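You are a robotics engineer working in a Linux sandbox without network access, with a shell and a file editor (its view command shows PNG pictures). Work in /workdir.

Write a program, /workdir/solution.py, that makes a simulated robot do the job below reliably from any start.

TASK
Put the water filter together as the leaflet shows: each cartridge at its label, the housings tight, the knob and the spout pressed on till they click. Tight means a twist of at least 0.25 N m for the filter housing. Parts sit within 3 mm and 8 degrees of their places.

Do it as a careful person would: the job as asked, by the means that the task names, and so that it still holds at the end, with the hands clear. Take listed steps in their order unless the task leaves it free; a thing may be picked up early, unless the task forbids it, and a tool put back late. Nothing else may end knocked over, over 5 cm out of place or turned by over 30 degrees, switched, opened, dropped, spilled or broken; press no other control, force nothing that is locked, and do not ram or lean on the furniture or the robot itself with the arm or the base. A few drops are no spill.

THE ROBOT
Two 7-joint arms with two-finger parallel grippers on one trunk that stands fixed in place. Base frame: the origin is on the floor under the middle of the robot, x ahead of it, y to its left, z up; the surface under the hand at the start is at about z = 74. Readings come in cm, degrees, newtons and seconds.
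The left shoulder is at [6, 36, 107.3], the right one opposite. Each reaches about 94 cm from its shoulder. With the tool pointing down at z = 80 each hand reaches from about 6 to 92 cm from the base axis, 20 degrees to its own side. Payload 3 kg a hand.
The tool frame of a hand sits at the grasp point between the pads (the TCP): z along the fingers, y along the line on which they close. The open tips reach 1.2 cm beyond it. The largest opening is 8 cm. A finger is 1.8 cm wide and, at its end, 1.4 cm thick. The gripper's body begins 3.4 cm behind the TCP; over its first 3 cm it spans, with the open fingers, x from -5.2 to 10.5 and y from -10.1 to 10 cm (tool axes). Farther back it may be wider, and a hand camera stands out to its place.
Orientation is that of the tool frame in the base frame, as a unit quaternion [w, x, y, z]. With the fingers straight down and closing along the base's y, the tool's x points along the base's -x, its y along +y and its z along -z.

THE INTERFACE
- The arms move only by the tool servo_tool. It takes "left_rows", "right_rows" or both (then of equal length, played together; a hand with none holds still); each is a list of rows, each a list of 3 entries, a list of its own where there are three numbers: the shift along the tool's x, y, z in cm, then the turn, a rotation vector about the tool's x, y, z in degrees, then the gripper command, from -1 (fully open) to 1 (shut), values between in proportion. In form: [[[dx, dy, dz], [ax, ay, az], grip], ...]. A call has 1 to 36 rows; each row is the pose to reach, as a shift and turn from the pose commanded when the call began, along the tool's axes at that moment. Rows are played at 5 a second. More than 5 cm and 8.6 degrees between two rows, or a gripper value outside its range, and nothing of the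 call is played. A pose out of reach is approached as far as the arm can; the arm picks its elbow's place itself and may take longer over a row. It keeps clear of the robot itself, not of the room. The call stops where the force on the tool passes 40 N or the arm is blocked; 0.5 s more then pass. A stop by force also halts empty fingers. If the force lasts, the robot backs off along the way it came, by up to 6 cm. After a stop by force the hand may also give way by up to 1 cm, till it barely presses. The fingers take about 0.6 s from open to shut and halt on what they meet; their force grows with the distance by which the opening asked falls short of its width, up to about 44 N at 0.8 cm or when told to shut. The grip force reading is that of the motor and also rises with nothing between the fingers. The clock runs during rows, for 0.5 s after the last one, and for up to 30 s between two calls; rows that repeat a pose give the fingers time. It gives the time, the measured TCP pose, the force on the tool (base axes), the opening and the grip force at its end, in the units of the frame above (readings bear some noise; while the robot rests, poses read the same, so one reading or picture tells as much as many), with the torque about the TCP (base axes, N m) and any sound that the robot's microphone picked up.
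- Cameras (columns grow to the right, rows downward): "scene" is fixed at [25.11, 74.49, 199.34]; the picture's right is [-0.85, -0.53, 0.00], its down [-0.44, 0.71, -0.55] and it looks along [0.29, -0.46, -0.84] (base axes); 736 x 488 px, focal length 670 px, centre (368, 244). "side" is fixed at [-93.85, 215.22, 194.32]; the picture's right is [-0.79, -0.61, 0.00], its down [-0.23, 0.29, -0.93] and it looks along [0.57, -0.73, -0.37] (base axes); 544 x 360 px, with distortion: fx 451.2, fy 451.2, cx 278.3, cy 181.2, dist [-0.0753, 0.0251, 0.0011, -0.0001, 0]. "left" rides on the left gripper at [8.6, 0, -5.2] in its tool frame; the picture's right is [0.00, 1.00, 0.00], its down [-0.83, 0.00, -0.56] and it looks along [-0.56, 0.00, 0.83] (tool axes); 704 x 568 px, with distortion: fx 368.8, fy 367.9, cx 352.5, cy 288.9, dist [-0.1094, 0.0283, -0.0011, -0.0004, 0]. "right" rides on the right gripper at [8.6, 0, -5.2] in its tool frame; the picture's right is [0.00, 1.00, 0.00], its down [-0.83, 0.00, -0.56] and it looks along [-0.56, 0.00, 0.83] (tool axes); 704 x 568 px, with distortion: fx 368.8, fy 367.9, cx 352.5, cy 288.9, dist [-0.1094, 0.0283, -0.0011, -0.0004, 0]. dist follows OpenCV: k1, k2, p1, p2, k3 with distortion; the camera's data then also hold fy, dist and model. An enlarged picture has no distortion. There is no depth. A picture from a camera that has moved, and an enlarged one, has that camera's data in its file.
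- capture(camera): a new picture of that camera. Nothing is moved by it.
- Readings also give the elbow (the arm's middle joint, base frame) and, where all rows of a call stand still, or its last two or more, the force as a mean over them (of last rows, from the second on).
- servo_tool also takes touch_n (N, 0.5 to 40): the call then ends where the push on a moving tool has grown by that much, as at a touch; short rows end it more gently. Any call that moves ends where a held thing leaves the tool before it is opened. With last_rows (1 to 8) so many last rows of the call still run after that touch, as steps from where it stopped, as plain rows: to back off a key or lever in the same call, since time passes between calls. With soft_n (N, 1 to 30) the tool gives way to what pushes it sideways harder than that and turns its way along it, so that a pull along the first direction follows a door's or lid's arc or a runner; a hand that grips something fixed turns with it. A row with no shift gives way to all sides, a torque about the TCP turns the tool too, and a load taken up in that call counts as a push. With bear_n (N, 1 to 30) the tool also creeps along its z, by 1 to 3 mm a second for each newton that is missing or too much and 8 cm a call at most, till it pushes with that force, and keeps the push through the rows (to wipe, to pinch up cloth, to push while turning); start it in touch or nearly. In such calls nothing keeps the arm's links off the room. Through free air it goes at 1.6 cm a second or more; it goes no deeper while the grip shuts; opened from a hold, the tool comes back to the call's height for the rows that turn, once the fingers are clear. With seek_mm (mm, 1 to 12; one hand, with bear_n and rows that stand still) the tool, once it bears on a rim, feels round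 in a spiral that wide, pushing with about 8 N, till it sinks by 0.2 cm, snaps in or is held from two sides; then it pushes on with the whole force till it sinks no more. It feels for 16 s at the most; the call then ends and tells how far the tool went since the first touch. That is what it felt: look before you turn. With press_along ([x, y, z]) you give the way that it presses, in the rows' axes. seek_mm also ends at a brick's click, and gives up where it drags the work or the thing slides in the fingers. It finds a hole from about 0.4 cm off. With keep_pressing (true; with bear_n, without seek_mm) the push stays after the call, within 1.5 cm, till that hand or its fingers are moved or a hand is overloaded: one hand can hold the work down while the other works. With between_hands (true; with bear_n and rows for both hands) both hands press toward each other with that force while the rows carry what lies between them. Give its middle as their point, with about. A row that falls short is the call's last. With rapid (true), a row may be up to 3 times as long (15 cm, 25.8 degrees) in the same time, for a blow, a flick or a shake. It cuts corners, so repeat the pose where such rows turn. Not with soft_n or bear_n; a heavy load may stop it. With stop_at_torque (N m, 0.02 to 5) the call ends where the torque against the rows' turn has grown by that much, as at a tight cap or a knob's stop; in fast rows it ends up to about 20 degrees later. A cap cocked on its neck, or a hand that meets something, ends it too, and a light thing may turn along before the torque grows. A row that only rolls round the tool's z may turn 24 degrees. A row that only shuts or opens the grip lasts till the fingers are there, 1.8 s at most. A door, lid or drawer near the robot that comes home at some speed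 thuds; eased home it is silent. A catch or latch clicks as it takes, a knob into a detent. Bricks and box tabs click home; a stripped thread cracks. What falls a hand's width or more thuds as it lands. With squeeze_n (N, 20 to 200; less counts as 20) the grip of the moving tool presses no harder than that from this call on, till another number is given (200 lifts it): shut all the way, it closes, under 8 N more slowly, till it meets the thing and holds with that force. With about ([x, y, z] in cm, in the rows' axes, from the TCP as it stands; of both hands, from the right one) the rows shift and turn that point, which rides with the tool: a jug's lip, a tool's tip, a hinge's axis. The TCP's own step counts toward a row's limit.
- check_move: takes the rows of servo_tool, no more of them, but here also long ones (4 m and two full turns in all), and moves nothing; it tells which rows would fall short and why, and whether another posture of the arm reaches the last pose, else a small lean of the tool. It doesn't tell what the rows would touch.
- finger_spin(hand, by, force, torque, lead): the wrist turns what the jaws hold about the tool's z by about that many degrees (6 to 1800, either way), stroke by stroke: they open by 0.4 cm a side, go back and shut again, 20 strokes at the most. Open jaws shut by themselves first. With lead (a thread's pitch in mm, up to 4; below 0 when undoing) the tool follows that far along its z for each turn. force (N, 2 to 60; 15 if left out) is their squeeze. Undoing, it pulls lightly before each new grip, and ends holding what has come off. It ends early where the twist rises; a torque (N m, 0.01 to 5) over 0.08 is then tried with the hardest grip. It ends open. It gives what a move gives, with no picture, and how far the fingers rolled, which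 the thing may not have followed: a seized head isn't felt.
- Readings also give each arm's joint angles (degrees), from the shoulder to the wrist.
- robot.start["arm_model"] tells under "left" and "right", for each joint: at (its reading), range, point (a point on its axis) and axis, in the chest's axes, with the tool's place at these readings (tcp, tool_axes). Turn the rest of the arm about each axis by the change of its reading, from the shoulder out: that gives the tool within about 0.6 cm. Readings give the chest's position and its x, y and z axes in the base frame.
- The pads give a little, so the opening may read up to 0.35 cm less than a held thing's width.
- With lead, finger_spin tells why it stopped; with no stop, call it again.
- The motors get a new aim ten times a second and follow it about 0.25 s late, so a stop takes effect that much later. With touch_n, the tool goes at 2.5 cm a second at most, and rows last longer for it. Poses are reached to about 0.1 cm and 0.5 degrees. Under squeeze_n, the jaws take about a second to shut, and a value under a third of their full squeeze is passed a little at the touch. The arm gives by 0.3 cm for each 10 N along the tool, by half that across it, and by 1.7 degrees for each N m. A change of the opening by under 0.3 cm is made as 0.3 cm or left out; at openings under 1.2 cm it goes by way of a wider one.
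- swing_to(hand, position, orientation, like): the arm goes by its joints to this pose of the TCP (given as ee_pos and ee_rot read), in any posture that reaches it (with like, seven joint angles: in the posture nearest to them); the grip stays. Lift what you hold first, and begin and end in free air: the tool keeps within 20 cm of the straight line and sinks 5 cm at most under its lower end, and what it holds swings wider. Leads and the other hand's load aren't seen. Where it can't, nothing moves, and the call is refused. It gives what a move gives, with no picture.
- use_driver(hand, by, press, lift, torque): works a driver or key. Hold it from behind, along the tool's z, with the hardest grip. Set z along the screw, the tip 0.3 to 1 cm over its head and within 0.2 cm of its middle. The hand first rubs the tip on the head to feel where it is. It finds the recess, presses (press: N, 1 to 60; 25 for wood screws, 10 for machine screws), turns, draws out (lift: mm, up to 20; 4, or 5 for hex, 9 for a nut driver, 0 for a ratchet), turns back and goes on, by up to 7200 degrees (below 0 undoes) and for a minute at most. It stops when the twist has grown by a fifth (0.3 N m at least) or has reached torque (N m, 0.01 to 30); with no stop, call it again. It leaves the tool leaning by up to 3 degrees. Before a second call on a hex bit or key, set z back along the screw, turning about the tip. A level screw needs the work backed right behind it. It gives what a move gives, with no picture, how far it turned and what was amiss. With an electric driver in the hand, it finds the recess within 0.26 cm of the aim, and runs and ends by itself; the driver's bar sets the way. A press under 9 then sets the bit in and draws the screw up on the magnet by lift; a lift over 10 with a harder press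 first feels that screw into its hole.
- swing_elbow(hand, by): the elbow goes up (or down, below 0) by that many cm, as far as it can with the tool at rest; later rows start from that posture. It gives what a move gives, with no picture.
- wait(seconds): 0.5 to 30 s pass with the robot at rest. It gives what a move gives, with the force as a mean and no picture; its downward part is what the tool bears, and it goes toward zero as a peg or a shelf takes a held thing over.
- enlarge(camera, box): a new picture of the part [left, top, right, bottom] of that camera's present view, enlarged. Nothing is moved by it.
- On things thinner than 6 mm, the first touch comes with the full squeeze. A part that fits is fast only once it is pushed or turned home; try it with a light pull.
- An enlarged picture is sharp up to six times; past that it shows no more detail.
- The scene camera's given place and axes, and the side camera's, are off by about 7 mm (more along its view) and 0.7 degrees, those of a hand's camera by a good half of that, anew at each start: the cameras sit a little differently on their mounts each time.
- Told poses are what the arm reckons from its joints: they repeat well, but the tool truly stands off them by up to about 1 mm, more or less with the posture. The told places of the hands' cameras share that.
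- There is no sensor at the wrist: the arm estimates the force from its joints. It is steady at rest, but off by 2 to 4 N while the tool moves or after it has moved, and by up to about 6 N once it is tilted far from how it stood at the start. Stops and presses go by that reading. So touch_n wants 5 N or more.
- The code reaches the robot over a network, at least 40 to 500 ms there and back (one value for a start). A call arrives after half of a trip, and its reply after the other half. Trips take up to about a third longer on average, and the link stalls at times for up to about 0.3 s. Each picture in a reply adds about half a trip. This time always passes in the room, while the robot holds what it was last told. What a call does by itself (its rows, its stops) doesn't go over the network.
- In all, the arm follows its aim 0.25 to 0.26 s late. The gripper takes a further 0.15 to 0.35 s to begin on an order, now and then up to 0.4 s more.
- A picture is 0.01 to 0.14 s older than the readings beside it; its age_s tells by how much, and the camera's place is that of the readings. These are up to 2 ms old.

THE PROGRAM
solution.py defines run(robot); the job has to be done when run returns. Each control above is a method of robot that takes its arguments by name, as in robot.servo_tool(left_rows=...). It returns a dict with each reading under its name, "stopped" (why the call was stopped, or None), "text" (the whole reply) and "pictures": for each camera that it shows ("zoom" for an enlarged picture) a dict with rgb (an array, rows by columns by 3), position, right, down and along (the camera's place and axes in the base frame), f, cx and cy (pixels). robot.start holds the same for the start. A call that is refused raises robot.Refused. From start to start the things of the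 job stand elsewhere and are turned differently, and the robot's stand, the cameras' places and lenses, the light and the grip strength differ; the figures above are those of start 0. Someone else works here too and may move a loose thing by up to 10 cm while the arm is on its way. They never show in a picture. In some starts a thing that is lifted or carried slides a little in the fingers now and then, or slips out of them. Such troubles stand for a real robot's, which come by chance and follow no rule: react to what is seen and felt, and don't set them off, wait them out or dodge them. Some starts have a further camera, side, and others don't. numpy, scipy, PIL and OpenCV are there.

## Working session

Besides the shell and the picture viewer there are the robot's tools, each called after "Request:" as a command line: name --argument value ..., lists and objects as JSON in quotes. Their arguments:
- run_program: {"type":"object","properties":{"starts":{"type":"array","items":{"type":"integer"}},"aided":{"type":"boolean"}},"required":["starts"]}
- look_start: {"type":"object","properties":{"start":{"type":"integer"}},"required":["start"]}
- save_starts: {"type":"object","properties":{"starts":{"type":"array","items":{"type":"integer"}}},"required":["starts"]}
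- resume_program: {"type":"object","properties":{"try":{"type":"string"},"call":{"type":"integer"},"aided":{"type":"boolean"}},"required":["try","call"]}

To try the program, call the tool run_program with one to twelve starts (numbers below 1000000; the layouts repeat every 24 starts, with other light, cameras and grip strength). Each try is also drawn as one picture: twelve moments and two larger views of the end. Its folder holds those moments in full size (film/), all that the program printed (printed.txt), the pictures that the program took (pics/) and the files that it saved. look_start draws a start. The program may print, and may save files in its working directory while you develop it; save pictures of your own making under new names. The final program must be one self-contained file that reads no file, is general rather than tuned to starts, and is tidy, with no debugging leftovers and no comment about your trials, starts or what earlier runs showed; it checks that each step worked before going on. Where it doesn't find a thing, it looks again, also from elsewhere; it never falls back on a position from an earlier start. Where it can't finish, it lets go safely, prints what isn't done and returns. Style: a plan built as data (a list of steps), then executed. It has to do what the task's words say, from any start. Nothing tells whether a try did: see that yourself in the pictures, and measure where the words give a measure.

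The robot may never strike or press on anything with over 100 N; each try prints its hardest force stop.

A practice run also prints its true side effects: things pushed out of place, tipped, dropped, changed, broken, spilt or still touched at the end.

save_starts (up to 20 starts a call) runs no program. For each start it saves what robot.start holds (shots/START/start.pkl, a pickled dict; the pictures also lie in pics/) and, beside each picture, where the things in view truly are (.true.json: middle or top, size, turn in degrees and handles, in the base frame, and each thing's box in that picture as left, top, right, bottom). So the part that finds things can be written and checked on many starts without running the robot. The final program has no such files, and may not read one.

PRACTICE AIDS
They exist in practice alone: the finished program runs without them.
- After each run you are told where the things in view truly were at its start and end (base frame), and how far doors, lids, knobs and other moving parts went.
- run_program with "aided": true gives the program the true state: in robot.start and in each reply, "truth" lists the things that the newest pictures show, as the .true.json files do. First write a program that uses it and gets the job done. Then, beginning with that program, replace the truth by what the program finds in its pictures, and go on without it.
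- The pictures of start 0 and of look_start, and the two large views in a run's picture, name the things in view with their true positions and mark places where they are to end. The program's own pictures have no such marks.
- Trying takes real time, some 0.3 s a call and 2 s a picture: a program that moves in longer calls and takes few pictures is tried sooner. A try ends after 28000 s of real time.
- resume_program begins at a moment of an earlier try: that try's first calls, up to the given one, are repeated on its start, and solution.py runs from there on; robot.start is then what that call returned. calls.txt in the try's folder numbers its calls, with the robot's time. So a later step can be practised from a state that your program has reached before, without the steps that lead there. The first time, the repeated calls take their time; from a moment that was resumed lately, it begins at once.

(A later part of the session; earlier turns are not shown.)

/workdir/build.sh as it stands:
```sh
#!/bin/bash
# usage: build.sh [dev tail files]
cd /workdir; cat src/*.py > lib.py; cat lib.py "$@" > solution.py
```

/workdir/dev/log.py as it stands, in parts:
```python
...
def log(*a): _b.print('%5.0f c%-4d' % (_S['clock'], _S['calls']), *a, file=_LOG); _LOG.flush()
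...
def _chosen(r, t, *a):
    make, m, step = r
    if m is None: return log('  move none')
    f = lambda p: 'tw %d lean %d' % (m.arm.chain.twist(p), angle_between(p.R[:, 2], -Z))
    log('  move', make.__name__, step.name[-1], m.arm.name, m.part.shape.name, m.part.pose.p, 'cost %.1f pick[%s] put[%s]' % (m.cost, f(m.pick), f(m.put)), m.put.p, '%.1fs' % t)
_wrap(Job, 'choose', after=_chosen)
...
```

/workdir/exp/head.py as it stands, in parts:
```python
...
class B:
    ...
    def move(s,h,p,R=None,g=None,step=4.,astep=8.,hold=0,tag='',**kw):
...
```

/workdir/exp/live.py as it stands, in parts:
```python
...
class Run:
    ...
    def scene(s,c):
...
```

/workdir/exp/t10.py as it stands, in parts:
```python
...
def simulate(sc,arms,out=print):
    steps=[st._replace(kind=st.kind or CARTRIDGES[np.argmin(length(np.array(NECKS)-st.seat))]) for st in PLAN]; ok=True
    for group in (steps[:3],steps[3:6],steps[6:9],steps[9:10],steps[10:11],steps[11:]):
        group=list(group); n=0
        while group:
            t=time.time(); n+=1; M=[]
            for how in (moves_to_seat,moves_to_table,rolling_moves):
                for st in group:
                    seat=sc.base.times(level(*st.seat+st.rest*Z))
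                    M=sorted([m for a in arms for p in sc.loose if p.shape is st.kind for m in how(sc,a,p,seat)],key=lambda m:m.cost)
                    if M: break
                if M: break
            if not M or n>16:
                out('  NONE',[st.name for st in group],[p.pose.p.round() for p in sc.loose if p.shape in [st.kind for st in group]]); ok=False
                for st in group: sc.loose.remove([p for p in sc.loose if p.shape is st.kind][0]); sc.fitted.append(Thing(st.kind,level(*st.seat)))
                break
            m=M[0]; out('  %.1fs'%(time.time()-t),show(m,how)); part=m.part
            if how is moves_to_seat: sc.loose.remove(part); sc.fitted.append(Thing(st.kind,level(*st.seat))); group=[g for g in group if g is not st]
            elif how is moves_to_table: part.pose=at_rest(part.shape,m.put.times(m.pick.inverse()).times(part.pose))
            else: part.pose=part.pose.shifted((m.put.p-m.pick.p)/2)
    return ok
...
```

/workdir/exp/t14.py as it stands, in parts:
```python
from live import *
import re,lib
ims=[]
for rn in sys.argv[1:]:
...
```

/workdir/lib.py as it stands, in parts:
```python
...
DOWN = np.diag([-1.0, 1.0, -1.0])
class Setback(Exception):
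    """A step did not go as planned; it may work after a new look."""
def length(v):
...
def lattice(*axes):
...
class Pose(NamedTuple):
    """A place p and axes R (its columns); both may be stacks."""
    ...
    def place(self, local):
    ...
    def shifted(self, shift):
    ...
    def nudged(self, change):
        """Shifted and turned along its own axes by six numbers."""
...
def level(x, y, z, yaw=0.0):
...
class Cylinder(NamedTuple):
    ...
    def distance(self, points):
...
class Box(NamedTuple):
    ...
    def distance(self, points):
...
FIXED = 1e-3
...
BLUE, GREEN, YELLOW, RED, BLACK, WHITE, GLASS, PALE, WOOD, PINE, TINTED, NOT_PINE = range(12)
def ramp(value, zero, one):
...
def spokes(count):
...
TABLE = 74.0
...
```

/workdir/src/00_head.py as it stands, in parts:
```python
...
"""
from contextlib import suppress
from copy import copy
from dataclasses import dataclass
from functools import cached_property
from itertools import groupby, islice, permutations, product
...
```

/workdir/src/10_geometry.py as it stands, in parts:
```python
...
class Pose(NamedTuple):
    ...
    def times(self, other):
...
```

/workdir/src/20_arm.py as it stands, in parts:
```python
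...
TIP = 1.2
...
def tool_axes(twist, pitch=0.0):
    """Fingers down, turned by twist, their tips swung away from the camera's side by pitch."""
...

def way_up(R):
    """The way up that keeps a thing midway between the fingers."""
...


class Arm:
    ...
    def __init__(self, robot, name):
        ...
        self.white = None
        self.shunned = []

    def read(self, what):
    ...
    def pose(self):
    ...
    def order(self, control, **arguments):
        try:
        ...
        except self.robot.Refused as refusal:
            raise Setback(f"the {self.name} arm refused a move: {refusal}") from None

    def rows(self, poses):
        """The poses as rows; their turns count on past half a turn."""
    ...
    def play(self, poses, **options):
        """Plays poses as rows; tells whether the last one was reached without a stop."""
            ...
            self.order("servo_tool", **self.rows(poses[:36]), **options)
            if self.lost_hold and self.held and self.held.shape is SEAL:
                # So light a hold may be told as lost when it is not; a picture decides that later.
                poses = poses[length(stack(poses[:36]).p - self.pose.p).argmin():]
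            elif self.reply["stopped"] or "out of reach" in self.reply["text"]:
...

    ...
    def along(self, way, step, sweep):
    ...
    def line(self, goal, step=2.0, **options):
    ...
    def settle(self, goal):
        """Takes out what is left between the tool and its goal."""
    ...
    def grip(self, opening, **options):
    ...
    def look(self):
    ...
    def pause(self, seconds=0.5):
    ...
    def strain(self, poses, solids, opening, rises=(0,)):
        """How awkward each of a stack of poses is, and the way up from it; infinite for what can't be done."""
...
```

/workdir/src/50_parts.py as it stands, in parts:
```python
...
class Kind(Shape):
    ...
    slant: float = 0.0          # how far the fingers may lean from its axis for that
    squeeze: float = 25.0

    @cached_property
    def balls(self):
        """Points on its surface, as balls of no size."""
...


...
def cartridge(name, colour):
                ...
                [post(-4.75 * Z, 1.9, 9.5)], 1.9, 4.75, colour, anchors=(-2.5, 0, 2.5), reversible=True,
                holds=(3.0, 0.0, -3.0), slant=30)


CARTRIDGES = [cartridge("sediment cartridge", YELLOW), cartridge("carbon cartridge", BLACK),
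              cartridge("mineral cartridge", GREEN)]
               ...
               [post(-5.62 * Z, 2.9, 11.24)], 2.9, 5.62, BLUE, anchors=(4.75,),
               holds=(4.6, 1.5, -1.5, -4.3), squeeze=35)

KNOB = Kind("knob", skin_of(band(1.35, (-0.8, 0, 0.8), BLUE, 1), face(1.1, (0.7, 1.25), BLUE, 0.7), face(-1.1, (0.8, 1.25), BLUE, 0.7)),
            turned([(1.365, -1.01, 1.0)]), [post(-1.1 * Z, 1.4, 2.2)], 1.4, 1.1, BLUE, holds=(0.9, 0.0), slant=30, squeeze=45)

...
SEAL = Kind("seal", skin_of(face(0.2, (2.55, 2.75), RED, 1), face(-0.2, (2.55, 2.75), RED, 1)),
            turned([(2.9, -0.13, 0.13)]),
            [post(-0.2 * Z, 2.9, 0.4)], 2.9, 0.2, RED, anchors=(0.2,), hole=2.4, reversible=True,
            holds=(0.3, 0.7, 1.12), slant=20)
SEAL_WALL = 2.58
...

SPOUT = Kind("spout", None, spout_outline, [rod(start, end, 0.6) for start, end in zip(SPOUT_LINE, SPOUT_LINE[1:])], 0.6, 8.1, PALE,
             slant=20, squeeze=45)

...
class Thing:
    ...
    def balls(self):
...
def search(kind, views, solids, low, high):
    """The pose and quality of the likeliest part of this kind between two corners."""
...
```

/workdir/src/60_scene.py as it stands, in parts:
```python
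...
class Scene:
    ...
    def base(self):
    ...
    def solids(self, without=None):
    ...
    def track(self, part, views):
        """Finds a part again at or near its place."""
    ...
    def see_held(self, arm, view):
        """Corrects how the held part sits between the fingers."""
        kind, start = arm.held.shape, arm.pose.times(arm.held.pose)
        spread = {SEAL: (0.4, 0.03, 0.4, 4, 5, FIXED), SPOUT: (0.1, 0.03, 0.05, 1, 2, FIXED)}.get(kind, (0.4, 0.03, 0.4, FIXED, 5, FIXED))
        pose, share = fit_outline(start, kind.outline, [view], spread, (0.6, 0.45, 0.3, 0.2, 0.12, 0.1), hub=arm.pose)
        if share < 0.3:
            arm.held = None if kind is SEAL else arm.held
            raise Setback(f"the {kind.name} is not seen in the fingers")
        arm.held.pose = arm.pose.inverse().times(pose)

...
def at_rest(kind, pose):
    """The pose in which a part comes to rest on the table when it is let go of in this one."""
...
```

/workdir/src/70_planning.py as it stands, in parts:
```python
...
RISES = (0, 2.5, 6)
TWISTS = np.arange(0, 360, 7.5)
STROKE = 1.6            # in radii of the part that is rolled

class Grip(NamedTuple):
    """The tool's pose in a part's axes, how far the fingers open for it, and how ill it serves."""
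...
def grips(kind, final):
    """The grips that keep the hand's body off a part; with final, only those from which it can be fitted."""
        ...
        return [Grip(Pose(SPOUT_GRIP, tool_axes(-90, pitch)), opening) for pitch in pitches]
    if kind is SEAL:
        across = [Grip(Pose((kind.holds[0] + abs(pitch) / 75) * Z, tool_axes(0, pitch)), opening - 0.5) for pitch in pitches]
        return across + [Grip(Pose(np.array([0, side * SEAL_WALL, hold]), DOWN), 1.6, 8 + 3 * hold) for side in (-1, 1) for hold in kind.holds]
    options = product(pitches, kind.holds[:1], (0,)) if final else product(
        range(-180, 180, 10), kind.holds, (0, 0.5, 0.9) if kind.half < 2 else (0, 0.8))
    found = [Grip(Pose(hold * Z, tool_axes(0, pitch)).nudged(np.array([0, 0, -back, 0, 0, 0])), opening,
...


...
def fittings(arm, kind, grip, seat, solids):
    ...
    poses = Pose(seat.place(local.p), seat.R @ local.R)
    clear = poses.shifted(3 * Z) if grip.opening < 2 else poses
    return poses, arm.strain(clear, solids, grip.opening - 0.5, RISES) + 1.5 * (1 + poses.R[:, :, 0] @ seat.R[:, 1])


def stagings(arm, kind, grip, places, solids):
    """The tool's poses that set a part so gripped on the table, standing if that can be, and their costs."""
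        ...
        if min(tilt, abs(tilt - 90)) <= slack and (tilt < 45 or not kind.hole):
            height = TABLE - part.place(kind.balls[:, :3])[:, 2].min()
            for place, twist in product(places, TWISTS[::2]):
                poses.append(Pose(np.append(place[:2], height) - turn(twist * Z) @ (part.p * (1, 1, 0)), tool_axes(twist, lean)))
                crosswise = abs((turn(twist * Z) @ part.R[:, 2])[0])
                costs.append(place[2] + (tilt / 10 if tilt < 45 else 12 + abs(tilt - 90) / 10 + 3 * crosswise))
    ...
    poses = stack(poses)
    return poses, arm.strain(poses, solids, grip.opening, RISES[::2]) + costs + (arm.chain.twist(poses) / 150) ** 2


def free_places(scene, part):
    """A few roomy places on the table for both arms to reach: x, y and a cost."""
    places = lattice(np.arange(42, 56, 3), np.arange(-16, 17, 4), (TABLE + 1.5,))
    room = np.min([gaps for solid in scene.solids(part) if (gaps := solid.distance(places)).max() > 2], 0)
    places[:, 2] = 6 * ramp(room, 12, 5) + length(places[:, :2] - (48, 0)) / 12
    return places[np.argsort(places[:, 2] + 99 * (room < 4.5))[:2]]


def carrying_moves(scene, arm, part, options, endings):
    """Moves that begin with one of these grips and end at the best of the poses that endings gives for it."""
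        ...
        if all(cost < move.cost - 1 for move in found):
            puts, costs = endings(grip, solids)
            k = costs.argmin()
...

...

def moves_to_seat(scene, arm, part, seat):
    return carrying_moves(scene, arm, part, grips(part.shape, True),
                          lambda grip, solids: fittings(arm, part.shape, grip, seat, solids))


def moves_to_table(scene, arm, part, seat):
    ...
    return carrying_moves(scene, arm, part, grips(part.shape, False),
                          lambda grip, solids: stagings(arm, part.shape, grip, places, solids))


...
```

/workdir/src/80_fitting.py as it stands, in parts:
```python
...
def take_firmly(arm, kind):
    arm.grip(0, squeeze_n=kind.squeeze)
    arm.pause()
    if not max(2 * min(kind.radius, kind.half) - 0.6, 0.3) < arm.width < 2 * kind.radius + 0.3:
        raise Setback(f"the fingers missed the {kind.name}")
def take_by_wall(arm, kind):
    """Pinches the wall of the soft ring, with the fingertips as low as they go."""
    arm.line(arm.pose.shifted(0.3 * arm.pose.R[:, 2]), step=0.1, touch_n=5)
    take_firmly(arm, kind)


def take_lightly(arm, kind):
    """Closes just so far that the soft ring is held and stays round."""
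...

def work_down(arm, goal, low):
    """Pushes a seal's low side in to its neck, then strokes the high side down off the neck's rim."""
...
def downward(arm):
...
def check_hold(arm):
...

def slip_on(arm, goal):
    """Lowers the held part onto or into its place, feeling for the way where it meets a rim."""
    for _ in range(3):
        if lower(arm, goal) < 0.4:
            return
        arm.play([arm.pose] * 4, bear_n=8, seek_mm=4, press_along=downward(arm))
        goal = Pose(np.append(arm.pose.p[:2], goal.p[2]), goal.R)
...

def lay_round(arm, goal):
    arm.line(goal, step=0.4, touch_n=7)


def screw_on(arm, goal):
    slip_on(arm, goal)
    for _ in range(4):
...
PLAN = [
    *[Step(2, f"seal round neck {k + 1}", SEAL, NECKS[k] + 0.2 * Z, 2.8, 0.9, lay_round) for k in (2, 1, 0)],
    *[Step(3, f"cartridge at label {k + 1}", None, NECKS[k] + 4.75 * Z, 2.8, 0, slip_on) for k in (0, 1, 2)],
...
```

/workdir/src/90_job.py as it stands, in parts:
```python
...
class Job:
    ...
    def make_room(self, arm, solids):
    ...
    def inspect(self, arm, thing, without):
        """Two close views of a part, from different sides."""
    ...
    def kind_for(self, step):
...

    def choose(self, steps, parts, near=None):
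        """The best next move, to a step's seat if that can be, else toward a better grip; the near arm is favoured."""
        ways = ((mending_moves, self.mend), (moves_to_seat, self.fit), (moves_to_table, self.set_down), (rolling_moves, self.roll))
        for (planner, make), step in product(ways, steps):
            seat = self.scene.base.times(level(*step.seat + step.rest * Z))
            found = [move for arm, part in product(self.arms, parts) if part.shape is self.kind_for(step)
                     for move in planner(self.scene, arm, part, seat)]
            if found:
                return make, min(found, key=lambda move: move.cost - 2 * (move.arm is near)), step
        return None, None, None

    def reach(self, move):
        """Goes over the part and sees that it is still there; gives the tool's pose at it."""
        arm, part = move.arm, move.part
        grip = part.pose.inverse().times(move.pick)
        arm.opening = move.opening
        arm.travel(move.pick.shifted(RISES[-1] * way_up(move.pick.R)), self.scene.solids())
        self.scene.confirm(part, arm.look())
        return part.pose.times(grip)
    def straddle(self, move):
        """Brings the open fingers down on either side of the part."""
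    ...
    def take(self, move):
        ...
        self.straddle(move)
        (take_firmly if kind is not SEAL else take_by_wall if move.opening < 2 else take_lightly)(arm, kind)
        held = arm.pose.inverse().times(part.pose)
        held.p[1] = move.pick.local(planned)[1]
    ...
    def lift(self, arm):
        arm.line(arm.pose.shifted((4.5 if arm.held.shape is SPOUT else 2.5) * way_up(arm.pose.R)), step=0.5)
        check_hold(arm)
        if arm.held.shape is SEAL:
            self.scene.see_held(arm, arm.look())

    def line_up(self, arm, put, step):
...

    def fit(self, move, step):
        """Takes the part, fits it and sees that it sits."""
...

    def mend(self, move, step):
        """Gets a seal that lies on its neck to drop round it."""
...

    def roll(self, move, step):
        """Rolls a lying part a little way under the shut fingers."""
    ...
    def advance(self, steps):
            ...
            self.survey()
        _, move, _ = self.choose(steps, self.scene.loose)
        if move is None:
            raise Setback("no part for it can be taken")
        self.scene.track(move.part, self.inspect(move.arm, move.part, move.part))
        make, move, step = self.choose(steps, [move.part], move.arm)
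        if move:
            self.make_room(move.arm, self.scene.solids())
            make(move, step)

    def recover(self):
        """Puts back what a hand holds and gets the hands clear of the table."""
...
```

```bash
cd /workdir; grep -h -E "heard" runs/021_start2[78]/log.txt runs/025_*/log.txt | grep -oE "heard.*" | sort | uniq -c; grep -E "finge" runs/021_start27/log.txt | cut -c1-330 | head -5
python3 - <<'EOF'
import re
def sub(f, a, b, n=1):
    s=open(f).read(); assert s.count(a)>=1, (f,a); assert n!=1 or s.count(a)==1, (f,a,s.count(a)); open(f,'w').write(s.replace(a,b))
A='src/20_arm.py'; P='src/50_parts.py'; S='src/60_scene.py'; N='src/70_planning.py'; F='src/80_fitting.py'; J='src/90_job.py'
sub(A,'''            if self.lost_hold and self.held and self.held.shape is SEAL:
                # So light a hold may be told as lost when it is not; a picture decides that later.
''','''            if self.lost_hold and not self.held:
                # A seal's light hold may be told as lost when it is not; a picture decides that later.
''')
sub(P,'''    squeeze: float = 25.0\n''','')
sub(P,'holds=(4.6, 1.5, -1.5, -4.3), squeeze=35)','holds=(4.6, 1.5, -1.5, -4.3))')
sub(P,'slant=30, squeeze=45)','slant=30)')
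sub(P,'''0.6, 8.1, PALE,
             slant=20, squeeze=45)''','''0.6, 8.1, PALE,
             slant=20)''')
sub(P,'holds=(0.3, 0.7, 1.12), slant=20)','holds=(1.11, 0.7, 0.3))')
sub(S,'''        spread = {SEAL: (0.4, 0.03, 0.4, 4, 5, FIXED), SPOUT''','''        spread = {SEAL: (0.15, 0.03, 0.2, 3, 4, FIXED), SPOUT''')
sub(S,'''            arm.held = None if kind is SEAL else arm.held\n''','')
sub(N,'''    if kind is SEAL:
        across = [Grip(Pose((kind.holds[0] + abs(pitch) / 75) * Z, tool_axes(0, pitch)), opening - 0.5) for pitch in pitches]
        return across + [Grip(Pose(np.array([0, side * SEAL_WALL, hold]), DOWN), 1.6, 8 + 3 * hold) for side in (-1, 1) for hold in kind.holds]
''','''    if kind is SEAL:
        options = [(0, kind.holds[0])] if final else product(range(-40, 41, 20), kind.holds)
        return [Grip(Pose(side * SEAL_WALL * Y, tool_axes(0, pitch)).nudged(np.array([0, 0, -hold, 0, 0, 0])), 1.7, 4 * hold + abs(pitch) / 20)
                for (pitch, hold), side in product(options, (-1, 1))]
''')
sub(N,'''    clear = poses.shifted(3 * Z) if grip.opening < 2 else poses
    return poses, arm.strain(clear, solids,''','''    return poses, arm.strain(poses, solids,''')
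sub(N,'''            height = TABLE - part.place(kind.balls[:, :3])[:, 2].min()
''','''            height = TABLE - part.place(kind.balls[:, :3])[:, 2].min()
            if kind.hole:
                height = max(height, TABLE + tip_depth(tool_axes(0, lean)))
''')
sub(N,'''def free_places(scene, part):
    """A few roomy places on the table for both arms to reach: x, y and a cost."""
    places = lattice(np.arange(42, 56, 3), np.arange(-16, 17, 4), (TABLE + 1.5,))
    room = np.min([gaps for solid in scene.solids(part) if (gaps := solid.distance(places)).max() > 2], 0)
''','''def room_at(places, solids):
    """How far these places on the table are from all that stands on it."""
    points = places * (1, 1, 0) + (TABLE + 1.5) * Z
    return np.min([gaps for solid in solids if (gaps := solid.distance(points)).max() > 2], 0)


def free_places(scene, part):
    """A few roomy places on the table for both arms to reach: x, y and a cost."""
    places = lattice(np.arange(42, 56, 3), np.arange(-16, 17, 4), (0,))
    room = room_at(places, scene.solids(part))
''')
sub(N,'puts, costs = endings(grip, solids)','puts, costs = endings(grip, pick, solids)')
sub(N,'''def moves_to_seat(scene, arm, part, seat):
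    return carrying_moves(scene, arm, part, grips(part.shape, True),
                          lambda grip, solids:''','''def moves_to_seat(scene, arm, part, seat):
    if part.shape is SEAL and part.tilt > 1:
        return []
    return carrying_moves(scene, arm, part, grips(part.shape, True),
                          lambda grip, pick, solids:''')
sub(N,'''                          lambda grip, solids: stagings(arm, part.shape, grip, places, solids))
''','''                          lambda grip, pick, solids: stagings(arm, part.shape, grip, places, solids))


def hopping_moves(scene, arm, part, seat):
    """Short moves that take a seal across its outside and lay it on the table nearby."""
    def landings(grip, pick, solids):
        shifts = np.vstack([reach * spokes(18) for reach in (7, 10, 13, 17)])
        turns = np.tile(pick.R, (len(shifts), 1, 1))
        puts = Pose((pick.p + shifts) * (1, 1, 0) + (TABLE + tip_depth(pick.R)) * Z, turns)
        costs = length(shifts) / 3 + 20 * ramp(room_at(puts.p, solids), 5, 3) + arm.strain(puts, solids, grip.opening, RISES)
        for share in (0.25, 0.5, 0.75):
            costs += arm.strain(Pose(pick.p + share * shifts + RISES[1] * Z, turns), solids, grip.opening) / 3
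        return puts, costs

    across = [Grip(Pose((0.25 + abs(pitch) / 75) * Z, tool_axes(0, pitch)), 2 * SEAL.radius + 0.9, abs(pitch) / 10)
              for pitch in range(-20, 21, 10)]
    return carrying_moves(scene, arm, part, across, landings) if part.shape is SEAL else []
''')
sub(A,'''def way_up(R):''','''def tip_depth(R):
    """How high the tool stands over a floor that its fingertips just clear."""
    return np.abs(R[2]) @ (0.9, 0, TIP) + 0.12


def way_up(R):''')
sub(F,'''    arm.grip(0, squeeze_n=kind.squeeze)
    arm.pause()
    if not''','''    arm.grip(0, squeeze_n=40)
    for _ in range(5):
        arm.pause()
        if arm.read("gripper_force") > 10:
            break
    if not''')
sub(F,'''    arm.line(arm.pose.shifted(0.3 * arm.pose.R[:, 2]), step=0.1, touch_n=5)
''','''    arm.line(arm.pose.shifted(0.12 * arm.pose.R[:, 2]))
''')
s=open(F).read(); a=s.index('def take_lightly'); b=s.index('def work_down')
open(F,'w').write(s[:a]+'''def take_lightly(arm):
    """Closes just so far that the soft ring is held and stays round."""
    opening = 2 * SEAL.radius - 0.07
    for _ in range(16):
        arm.grip(opening, squeeze_n=200)
        if arm.read("gripper_force") < 3.5:
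            arm.pause()
        force = arm.read("gripper_force")
        if 0.7 < force < 3.5:
            return
        opening += 0.013 if force > 2 else -0.017
        arm.grip(opening + 0.6)
    raise Setback("the seal could not be held")


'''+s[b:])
sub(F,'''def lay_round(arm, goal):
    arm.line(goal, step=0.4, touch_n=7)
''','''def lay_round(arm, goal):
    """Brings a seal as far down over its neck as the finger inside it lets it."""
    arm.line(goal, step=0.5, touch_n=7)
    arm.settle(goal)
    check_hold(arm)
''')
sub(F,'NECKS[k] + 0.2 * Z, 2.8, 0.9, lay_round)','NECKS[k] + 0.2 * Z, 2.8, 2.9, lay_round)')
sub(F,'''    slip_on(arm, goal)
    for force in (25, 30):
        arm.play([arm.pose] * 15, bear_n=force, press_along=downward(arm))
        if "heard" in arm.reply["text"]:
            return
    raise''','''    arm.clicked = False
    slip_on(arm, goal)
    for force in (25, 30):
        arm.play([arm.pose] * 15, bear_n=force, press_along=downward(arm))
        if arm.clicked:
            return
    raise''')
sub(A,'''            raise Setback(f"the {self.name} arm refused a move: {refusal}") from None
''','''            raise Setback(f"the {self.name} arm refused a move: {refusal}") from None
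        self.clicked |= bool(re.search("heard.*(click|snap)", self.reply["text"]))
''')
sub(A,'''        self.shunned = []\n''','''        self.clicked = False\n        self.shunned = []\n''')
sub('src/00_head.py','from contextlib','import re\nfrom contextlib')
sub(J,'''        (take_firmly if kind is not SEAL else take_by_wall if move.opening < 2 else take_lightly)(arm, kind)
''','''        (take_by_wall if kind is SEAL else take_firmly)(arm, kind)
''')
sub(J,'''        check_hold(arm)
        if arm.held.shape is SEAL:
            self.scene.see_held(arm, arm.look())
''','''        check_hold(arm)
''')
sub(J,'(moves_to_table, self.set_down), (rolling_moves, self.roll))','''(moves_to_table, self.set_down),
                (hopping_moves, self.hop), (rolling_moves, self.roll))''')
sub(J,'''    def roll(self, move, step):''','''    def hop(self, move, step):
        """Lifts a seal off its peg and lays it on the table, where a finger can get inside it."""
        arm = move.arm
        self.straddle(move)
        take_lightly(arm)
        over = arm.pose.shifted(RISES[1] * Z)
        across = [over, over.shifted((move.put.p - over.p) * (1, 1, 0)), move.put]
        if not arm.play(arm.along([arm.pose, over], 0.9, 6) + arm.along(across, 3, 6) + [move.put]):
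            raise Setback("the hand was stopped on its way with the seal")
        arm.grip(move.opening)
        arm.line(arm.pose.shifted(RISES[-1] * Z))
        move.part.pose = at_rest(SEAL, level(*move.put.p))

    def roll(self, move, step):''')
EOF
grep -n "rest" src/90_job.py src/70_planning.py | cut -c1-170
```

```text
      3 heard: snap
  590 c381       finge l {'hand': 'left', 'by': 720, 'force': 25, 'torque': 0.4, 'lead': 3} [65.67 12.07 88.19] F [-0.8, -0.2, 1.0] w 7.25 gf 0.0  fingers rolled: 720.0
  617 c382       finge l {'hand': 'left', 'by': 720, 'force': 25, 'torque': 0.4, 'lead': 3} [65.82 12.16 88.18] F [0.3, -1.3, 1.0] w 7.25 gf 0.0 the twist at the wrist rose to the torque asked for fingers rolled: 166.0
  815 c484       finge l {'hand': 'left', 'by': 720, 'force': 25, 'torque': 0.4, 'lead': 3} [65.62  3.57 88.32] F [0.4, -0.5, 1.8] w 7.25 gf 0.1  fingers rolled: 720.0
  842 c485       finge l {'hand': 'left', 'by': 720, 'force': 25, 'torque': 0.4, 'lead': 3} [65.63  3.6  88.2 ] F [-0.2, -1.9, 0.8] w 7.25 gf 0.0 the twist at the wrist rose to the torque asked for fingers rolled: 190.0
 1026 c575       finge l {'hand': 'left', 'by': 720, 'force': 25, 'torque': 0.4, 'lead': 3} [65.45 -4.89 88.27] F [0.1, -0.8, 0.6] w 7.25 gf 0.1  fingers rolled: 720.0
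src/90_job.py:94:            seat = self.scene.base.times(level(*step.seat + step.rest * Z))
src/90_job.py:137:        seat, hover = level(*step.seat + step.rest * Z), (step.entry - step.rest + 1.5) * Z
src/90_job.py:157:        goal = self.scene.base.times(aim(arm, put, level(*step.seat + step.rest * Z)))
src/90_job.py:187:        scene.loose.append(Thing(move.part.shape, at_rest(move.part.shape, arm.pose.times(arm.held.pose))))
src/90_job.py:201:        move.part.pose = at_rest(SEAL, level(*move.put.p))
```

```bash
cd /workdir; cat runs/0[12]*/log.txt | grep -oE "heard.*" | sort | uniq -c
python3 - <<'EOF'
s=open('exp/t10.py').read()
s=s.replace("(moves_to_seat,moves_to_table,rolling_moves)","(moves_to_seat,moves_to_table,hopping_moves,rolling_moves)").replace("            else: part.pose=","            elif how is hopping_moves: part.pose=at_rest(SEAL,level(*m.put.p))\n            else: part.pose=")
open('exp/t10.py','w').write(s)
EOF
./build.sh dev/log.py; export OMP_NUM_THREADS=1 OPENBLAS_NUM_THREADS=1; cd exp; (python3 t10.py 24 25 26 27 28 29 > /tmp/a.txt &  python3 t10.py 30 31 32 33 34 35 > /tmp/b.txt; wait); cat /tmp/a.txt /tmp/b.txt | grep -E "^[0-9]|NONE|g_moves left seal" | cut -c1-140;  cat /tmp/a.txt /tmp/b.txt | grep -E "to_seat (left|right) seal" | cut -c1-140 | head -12
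```

```text
      9 heard: snap
      1 heard: snap']
      2 heard: thud
24 [68.65  4.57 77.58]
  16.1s g_moves left seal [63. 45. 76.] cost 4.7 pick[tw   15 lean  0] put[tw   14 lean  0] at [65. 55. 75.] tilt 0
  7.2s g_moves left seal [62. 36. 76.] cost 5.3 pick[tw   15 lean  0] put[tw   15 lean  0] at [52. 36. 75.] tilt 0
  2.3s g_moves left seal [62. 28. 76.] cost 5.4 pick[tw   -7 lean  0] put[tw   -7 lean  0] at [52. 28. 75.] tilt 0
25 [74.12 -0.97 77.66]
  13.6s g_moves left seal [74. 39. 76.] cost 4.8 pick[tw   -7 lean  0] put[tw   -7 lean  0] at [72. 49. 75.] tilt 0
  7.2s g_moves left seal [72. 22. 76.] cost 5.8 pick[tw   45 lean  0] put[tw   45 lean  0] at [60. 27. 75.] tilt 0
  1.9s g_moves left seal [73. 31. 76.] cost 6.4 pick[tw  -22 lean  0] put[tw  -22 lean  0] at [63. 39. 75.] tilt 0
26 [ 67.89 -11.1   77.54]
  6.1s g_moves left seal [62. 20. 76.] cost 4.9 pick[tw    0 lean  0] put[tw    0 lean  0] at [52. 20. 75.] tilt 0
  1.7s g_moves left seal [62. 28. 76.] cost 5.3 pick[tw   15 lean  0] put[tw   15 lean  0] at [52. 28. 75.] tilt 0
27 [65.73 -0.02 77.52]
  13.2s g_moves left seal [59. 23. 76.] cost 6.2 pick[tw  -22 lean  0] put[tw  -22 lean  0] at [54. 15. 75.] tilt 0
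  8.0s g_moves left seal [61. 40. 76.] cost 6.6 pick[tw  -45 lean 10] put[tw  -45 lean 10] at [63. 50. 75.] tilt 0
  2.3s g_moves left seal [60. 32. 76.] cost 6.8 pick[tw    0 lean  0] put[tw    0 lean  0] at [50. 32. 75.] tilt 0
28 [66.59 -1.24 77.54]
  18.1s g_moves left seal [62. 39. 76.] cost 4.6 pick[tw    0 lean  0] put[tw    0 lean  0] at [64. 48. 75.] tilt 0
  8.8s g_moves left seal [62. 30. 76.] cost 5.2 pick[tw    7 lean  0] put[tw    7 lean  0] at [52. 30. 75.] tilt 0
  3.1s g_moves left seal [62. 22. 76.] cost 5.3 pick[tw  -15 lean  0] put[tw  -15 lean  0] at [52. 22. 75.] tilt 0
29 [ 64.74 -11.06  77.44]
  8.9s g_moves left seal [61. 31. 76.] cost 4.7 pick[tw  -14 lean  0] put[tw  -14 lean  0] at [60. 41. 75.] tilt 0
  2.7s g_moves left seal [62. 23. 76.] cost 5.0 pick[tw  -15 lean  0] put[tw  -15 lean  0] at [52. 23. 75.] tilt 0
30 [67.96 -0.03 77.53]
  14.4s g_moves left seal [63. 41. 76.] cost 4.6 pick[tw   -7 lean  0] put[tw   -7 lean  0] at [64. 51. 75.] tilt 0
  7.9s g_moves left seal [61. 24. 76.] cost 4.8 pick[tw   -7 lean  0] put[tw   -7 lean  0] at [56. 16. 75.] tilt 0
  1.8s g_moves left seal [62. 33. 76.] cost 6.5 pick[tw  -30 lean  0] put[tw  -30 lean  0] at [52. 33. 75.] tilt 0
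31 [68.58 -0.61 77.51]
  14.4s g_moves left seal [62. 38. 76.] cost 4.6 pick[tw    0 lean  0] put[tw    0 lean  0] at [64. 48. 75.] tilt 0
  7.8s g_moves left seal [62. 21. 76.] cost 5.8 pick[tw  -15 lean  0] put[tw  -15 lean  0] at [52. 13. 75.] tilt 0
  2.3s g_moves left seal [62. 30. 76.] cost 6.2 pick[tw   -7 lean  0] put[tw   -7 lean  0] at [52. 30. 75.] tilt 0
32 [65.02  4.8  77.53]
  14.2s g_moves left seal [62. 43. 76.] cost 4.6 pick[tw    0 lean  0] put[tw    0 lean  0] at [64. 53. 75.] tilt 0
  6.7s g_moves left seal [62. 35. 76.] cost 5.2 pick[tw    0 lean  0] put[tw    0 lean  0] at [52. 35. 75.] tilt 0
  2.5s g_moves left seal [62. 26. 76.] cost 5.4 pick[tw  -37 lean  0] put[tw  -37 lean  0] at [52. 26. 75.] tilt 0
33 [72.22 -5.9  77.51]
  15.4s g_moves left seal [67. 34. 76.] cost 4.6 pick[tw    0 lean  0] put[tw    0 lean  0] at [72. 43. 75.] tilt 0
  7.8s g_moves left seal [66. 17. 76.] cost 4.6 pick[tw   -7 lean  0] put[tw   -7 lean  0] at [56. 17. 75.] tilt 0
  2.8s g_moves left seal [66. 25. 76.] cost 4.7 pick[tw   -7 lean  0] put[tw   -7 lean  0] at [56. 25. 75.] tilt 0
34 [ 63.49 -11.66  77.57]
  20.4s g_moves left seal [61. 30. 76.] cost 4.6 pick[tw   15 lean  0] put[tw   14 lean  0] at [66. 39. 75.] tilt 0
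  3.7s g_moves left seal [61. 22. 76.] cost 5.1 pick[tw    7 lean  0] put[tw    7 lean  0] at [51. 22. 75.] tilt 0
35 [69.13 -0.86 77.54]
  18.9s g_moves left seal [62. 32. 76.] cost 5.8 pick[tw    0 lean  0] put[tw    0 lean  0] at [52. 32. 75.] tilt 0
  9.0s g_moves left seal [62. 23. 76.] cost 5.8 pick[tw   -7 lean  0] put[tw   -7 lean  0] at [55. 12. 75.] tilt 0
  3.0s g_moves left seal [62. 40. 76.] cost 5.8 pick[tw  -15 lean  0] put[tw  -15 lean  0] at [57. 49. 75.] tilt 0
  0.3s to_seat left seal [65. 55. 74.] cost 5.5 pick[tw   22 lean  0] put[tw    6 lean  0] at [69. -0. 81.] tilt 0
  0.2s to_seat left seal [52. 36. 74.] cost 6.0 pick[tw  -22 lean  0] put[tw    6 lean  0] at [68.  8. 81.] tilt 0
  0.2s to_seat left seal [52. 28. 74.] cost 6.0 pick[tw   22 lean  0] put[tw    6 lean  0] at [67. 16. 81.] tilt 0
  0.3s to_seat left seal [72. 49. 74.] cost 6.3 pick[tw  -22 lean  0] put[tw   33 lean  0] at [74. -6. 81.] tilt 0
  0.2s to_seat left seal [60. 27. 74.] cost 5.6 pick[tw    7 lean  0] put[tw  -11 lean  0] at [74.  3. 81.] tilt 0
  0.2s to_seat left seal [63. 39. 74.] cost 5.5 pick[tw    0 lean  0] put[tw    3 lean  0] at [73. 11. 81.] tilt 0
  0.7s to_seat right seal [52. 11. 74.] cost 5.5 pick[tw    0 lean  0] put[tw    8 lean  0] at [ 69. -16.  81.] tilt 0
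  0.3s to_seat right seal [52. 20. 74.] cost 5.5 pick[tw    0 lean  0] put[tw    8 lean  0] at [67. -8. 81.] tilt 0
  0.2s to_seat right seal [52. 28. 74.] cost 5.8 pick[tw  -22 lean  0] put[tw    8 lean  0] at [66.  1. 81.] tilt 0
  0.6s to_seat right seal [54. 15. 74.] cost 5.7 pick[tw   15 lean  0] put[tw    0 lean  0] at [66. -5. 81.] tilt 0
  0.2s to_seat left seal [63. 50. 74.] cost 5.6 pick[tw   -7 lean  0] put[tw    0 lean  0] at [66.  3. 81.] tilt 0
  0.4s to_seat left seal [50. 32. 74.] cost 6.2 pick[tw   14 lean  0] put[tw    0 lean  0] at [66. 12. 81.] tilt 0
```

```bash
cd /workdir; cat > /tmp/ed.py <<'EOF'
def sub(f, a, b, n=1):
    s=open(f).read(); assert s.count(a)>=1, (f,a); assert n!=1 or s.count(a)==1, (f,a,s.count(a)); open(f,'w').write(s.replace(a,b))
def cut(f, a, b, new):
    s=open(f).read(); i=s.index(a); j=s.index(b,i+1); open(f,'w').write(s[:i]+new+s[j:])
H='/workdir/src/00_head.py'; G='/workdir/src/10_geometry.py'; A='/workdir/src/20_arm.py'; V='/workdir/src/30_vision.py'; SH='/workdir/src/40_shapes.py'; P='/workdir/src/50_parts.py'; S='/workdir/src/60_scene.py'; N='/workdir/src/70_planning.py'; F='/workdir/src/80_fitting.py'; J='/workdir/src/90_job.py'
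EOF
cp /tmp/ed.py dev/ed.py; python3 - <<'EOF'
exec(open('/workdir/dev/ed.py').read())
sub(N,"costs = length(shifts) / 3 + 20 * ramp(room_at(puts.p, solids), 5, 3) + arm.strain(puts, solids, grip.opening, RISES)",
"""costs = length(shifts) / 3 + length(puts.p[:, :2] - WORK_PLACE) / 6 + 20 * ramp(room_at(puts.p, solids), 5, 3)
        costs += arm.strain(puts, solids, grip.opening, RISES)""")
sub(N,"length(places[:, :2] - (48, 0)) / 12","length(places[:, :2] - WORK_PLACE) / 12")
sub(N,"STROKE = 1.6 ","WORK_PLACE = (48, 0)\nSTROKE = 1.6 ")
for name in ('moves_to_table','hopping_moves','rolling_moves'): sub(N,f"def {name}(scene, arm, part, seat)",f"def {name}(scene, arm, part)")
for name in ('set_down','hop','roll'): sub(J,f"def {name}(self, move, step)",f"def {name}(self, move)")
cut(J,"    def choose(","    def reach(",'''    def choose(self, steps, parts, near=None):
        """The best next move and what makes it: to a step's seat if that can be, else toward a better grip.

        The near arm is favoured.
        """
        def best(planner, kinds, *seat):
            moves = [move for arm, part in product(self.arms, parts) if part.shape in kinds for move in planner(self.scene, arm, part, *seat)]
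            return min(moves, key=lambda move: move.cost - 2 * (move.arm is near), default=None)

        for (planner, make), step in product(((mending_moves, self.mend), (moves_to_seat, self.fit)), steps):
            if move := best(planner, [self.kind_for(step)], self.scene.base.times(level(*step.seat + step.rest * Z))):
                return move, partial(make, step)
        for planner, make in ((moves_to_table, self.set_down), (hopping_moves, self.hop), (rolling_moves, self.roll)):
            if move := best(planner, [self.kind_for(step) for step in steps]):
                return move, make
        raise Setback("no part for it can be taken")

''')
sub(J,"def fit(self, move, step)","def fit(self, step, move)"); sub(J,"def mend(self, move, step)","def mend(self, step, move)")
cut(J,"        _, move, _ = self.choose","    def recover",'''        move, _ = self.choose(steps, self.scene.loose)
        self.scene.track(move.part, self.inspect(move.arm, move.part, move.part))
        try:
            move, make = self.choose(steps, [move.part], move.arm)
        except Setback:
            return
        self.make_room(move.arm, self.scene.solids())
        make(move)

''')
sub(H,"import cached_property","import cached_property, partial")
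L='/workdir/dev/log.py'
sub(L,'''    make, m, step = r
    if m is None: return log('  move none')
''','''    m, make = r; name = make.func.__name__ + ' ' + make.args[0].name[-1] if hasattr(make, 'func') else make.__name__
''')
sub(L,"make.__name__, step.name[-1], m.arm.name","name, m.arm.name")
sub('/workdir/exp/t10.py',"for m in how(sc,a,p,seat)]","for m in (how(sc,a,p,seat) if how is moves_to_seat else how(sc,a,p))]")
sub('/workdir/exp/t10.py',"                    if M: break\n","                    if M or (how is not moves_to_seat and st.kind not in CARTRIDGES): break\n")
EOF
./build.sh dev/log.py; export OMP_NUM_THREADS=1 OPENBLAS_NUM_THREADS=1; cd exp; (python3 t10.py 24 25  > /tmp/a.txt &  python3 t10.py 30 35 > /tmp/b.txt; wait); cat /tmp/a.txt /tmp/b.txt | grep -E "^[0-9]|NONE|g_moves" | cut -c1-140
```

```text
24 [68.65  4.57 77.58]
  9.9s g_moves left seal [62. 28. 76.] cost 9.1 pick[tw  -30 lean  0] put[tw  -30 lean  0] at [55. 17. 75.] tilt 0
  4.6s g_moves left seal [62. 36. 76.] cost 11.4 pick[tw   15 lean  0] put[tw   15 lean  0] at [52. 36. 75.] tilt 0
  1.9s g_moves left seal [63. 45. 76.] cost 12.6 pick[tw   15 lean  0] put[tw   15 lean  0] at [53. 45. 75.] tilt 0
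  2.8s g_moves right housing [ 72. -53.  77.] cost 14.5 pick[tw  -75 lean 50] put[tw  -75 lean 50] at [ 73. -48.  77.] tilt 90
  3.0s g_moves right housing [ 72. -51.  77.] cost 7.4 pick[tw  -75 lean 34] put[tw  -75 lean 34] at [ 74. -46.  77.] tilt 90
25 [74.12 -0.97 77.66]
  7.2s g_moves left seal [72. 22. 76.] cost 10.0 pick[tw   45 lean  0] put[tw   45 lean  0] at [60. 18. 75.] tilt 0
  6.0s g_moves left seal [73. 31. 76.] cost 11.2 pick[tw  -22 lean  0] put[tw  -22 lean  0] at [61. 26. 75.] tilt 0
  3.0s g_moves left seal [74. 39. 76.] cost 11.9 pick[tw   -7 lean  0] put[tw   -7 lean  0] at [62. 35. 75.] tilt 0
  6.1s g_moves right housing [ 92. -36.  77.] cost 8.3 pick[tw  150 lean 35] put[tw  150 lean 35] at [ 88. -33.  77.] tilt 89
30 [67.96 -0.03 77.53]
  10.9s g_moves left seal [61. 24. 76.] cost 7.7 pick[tw   -7 lean  0] put[tw   -7 lean  0] at [56. 16. 75.] tilt 0
  6.0s g_moves left seal [62. 33. 76.] cost 11.7 pick[tw  -30 lean  0] put[tw  -30 lean  0] at [49. 28. 75.] tilt 0
  2.7s g_moves left seal [63. 41. 76.] cost 12.6 pick[tw   -7 lean  0] put[tw   -7 lean  0] at [50. 37. 75.] tilt 0
35 [69.13 -0.86 77.54]
  11.2s g_moves left seal [62. 23. 76.] cost 8.2 pick[tw  -22 lean  0] put[tw  -22 lean  0] at [55. 12. 75.] tilt 0
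  5.7s g_moves left seal [62. 32. 76.] cost 10.0 pick[tw    0 lean  0] put[tw    0 lean  0] at [52. 23. 75.] tilt 0
  1.6s g_moves left seal [62. 40. 76.] cost 12.3 pick[tw  -15 lean  0] put[tw  -14 lean  0] at [52. 32. 75.] tilt 0
```

```bash
cd /workdir; sed -i 's|costs = length(shifts) / 3 + length(puts.p\[:, :2\] - WORK_PLACE) / 6|costs = length(shifts) / 2 + length(puts.p[:, :2] - WORK_PLACE) / 7|' src/70_planning.py; ./build.sh dev/log.py; python3 -c "import solution"
```

```text
(no output)
```

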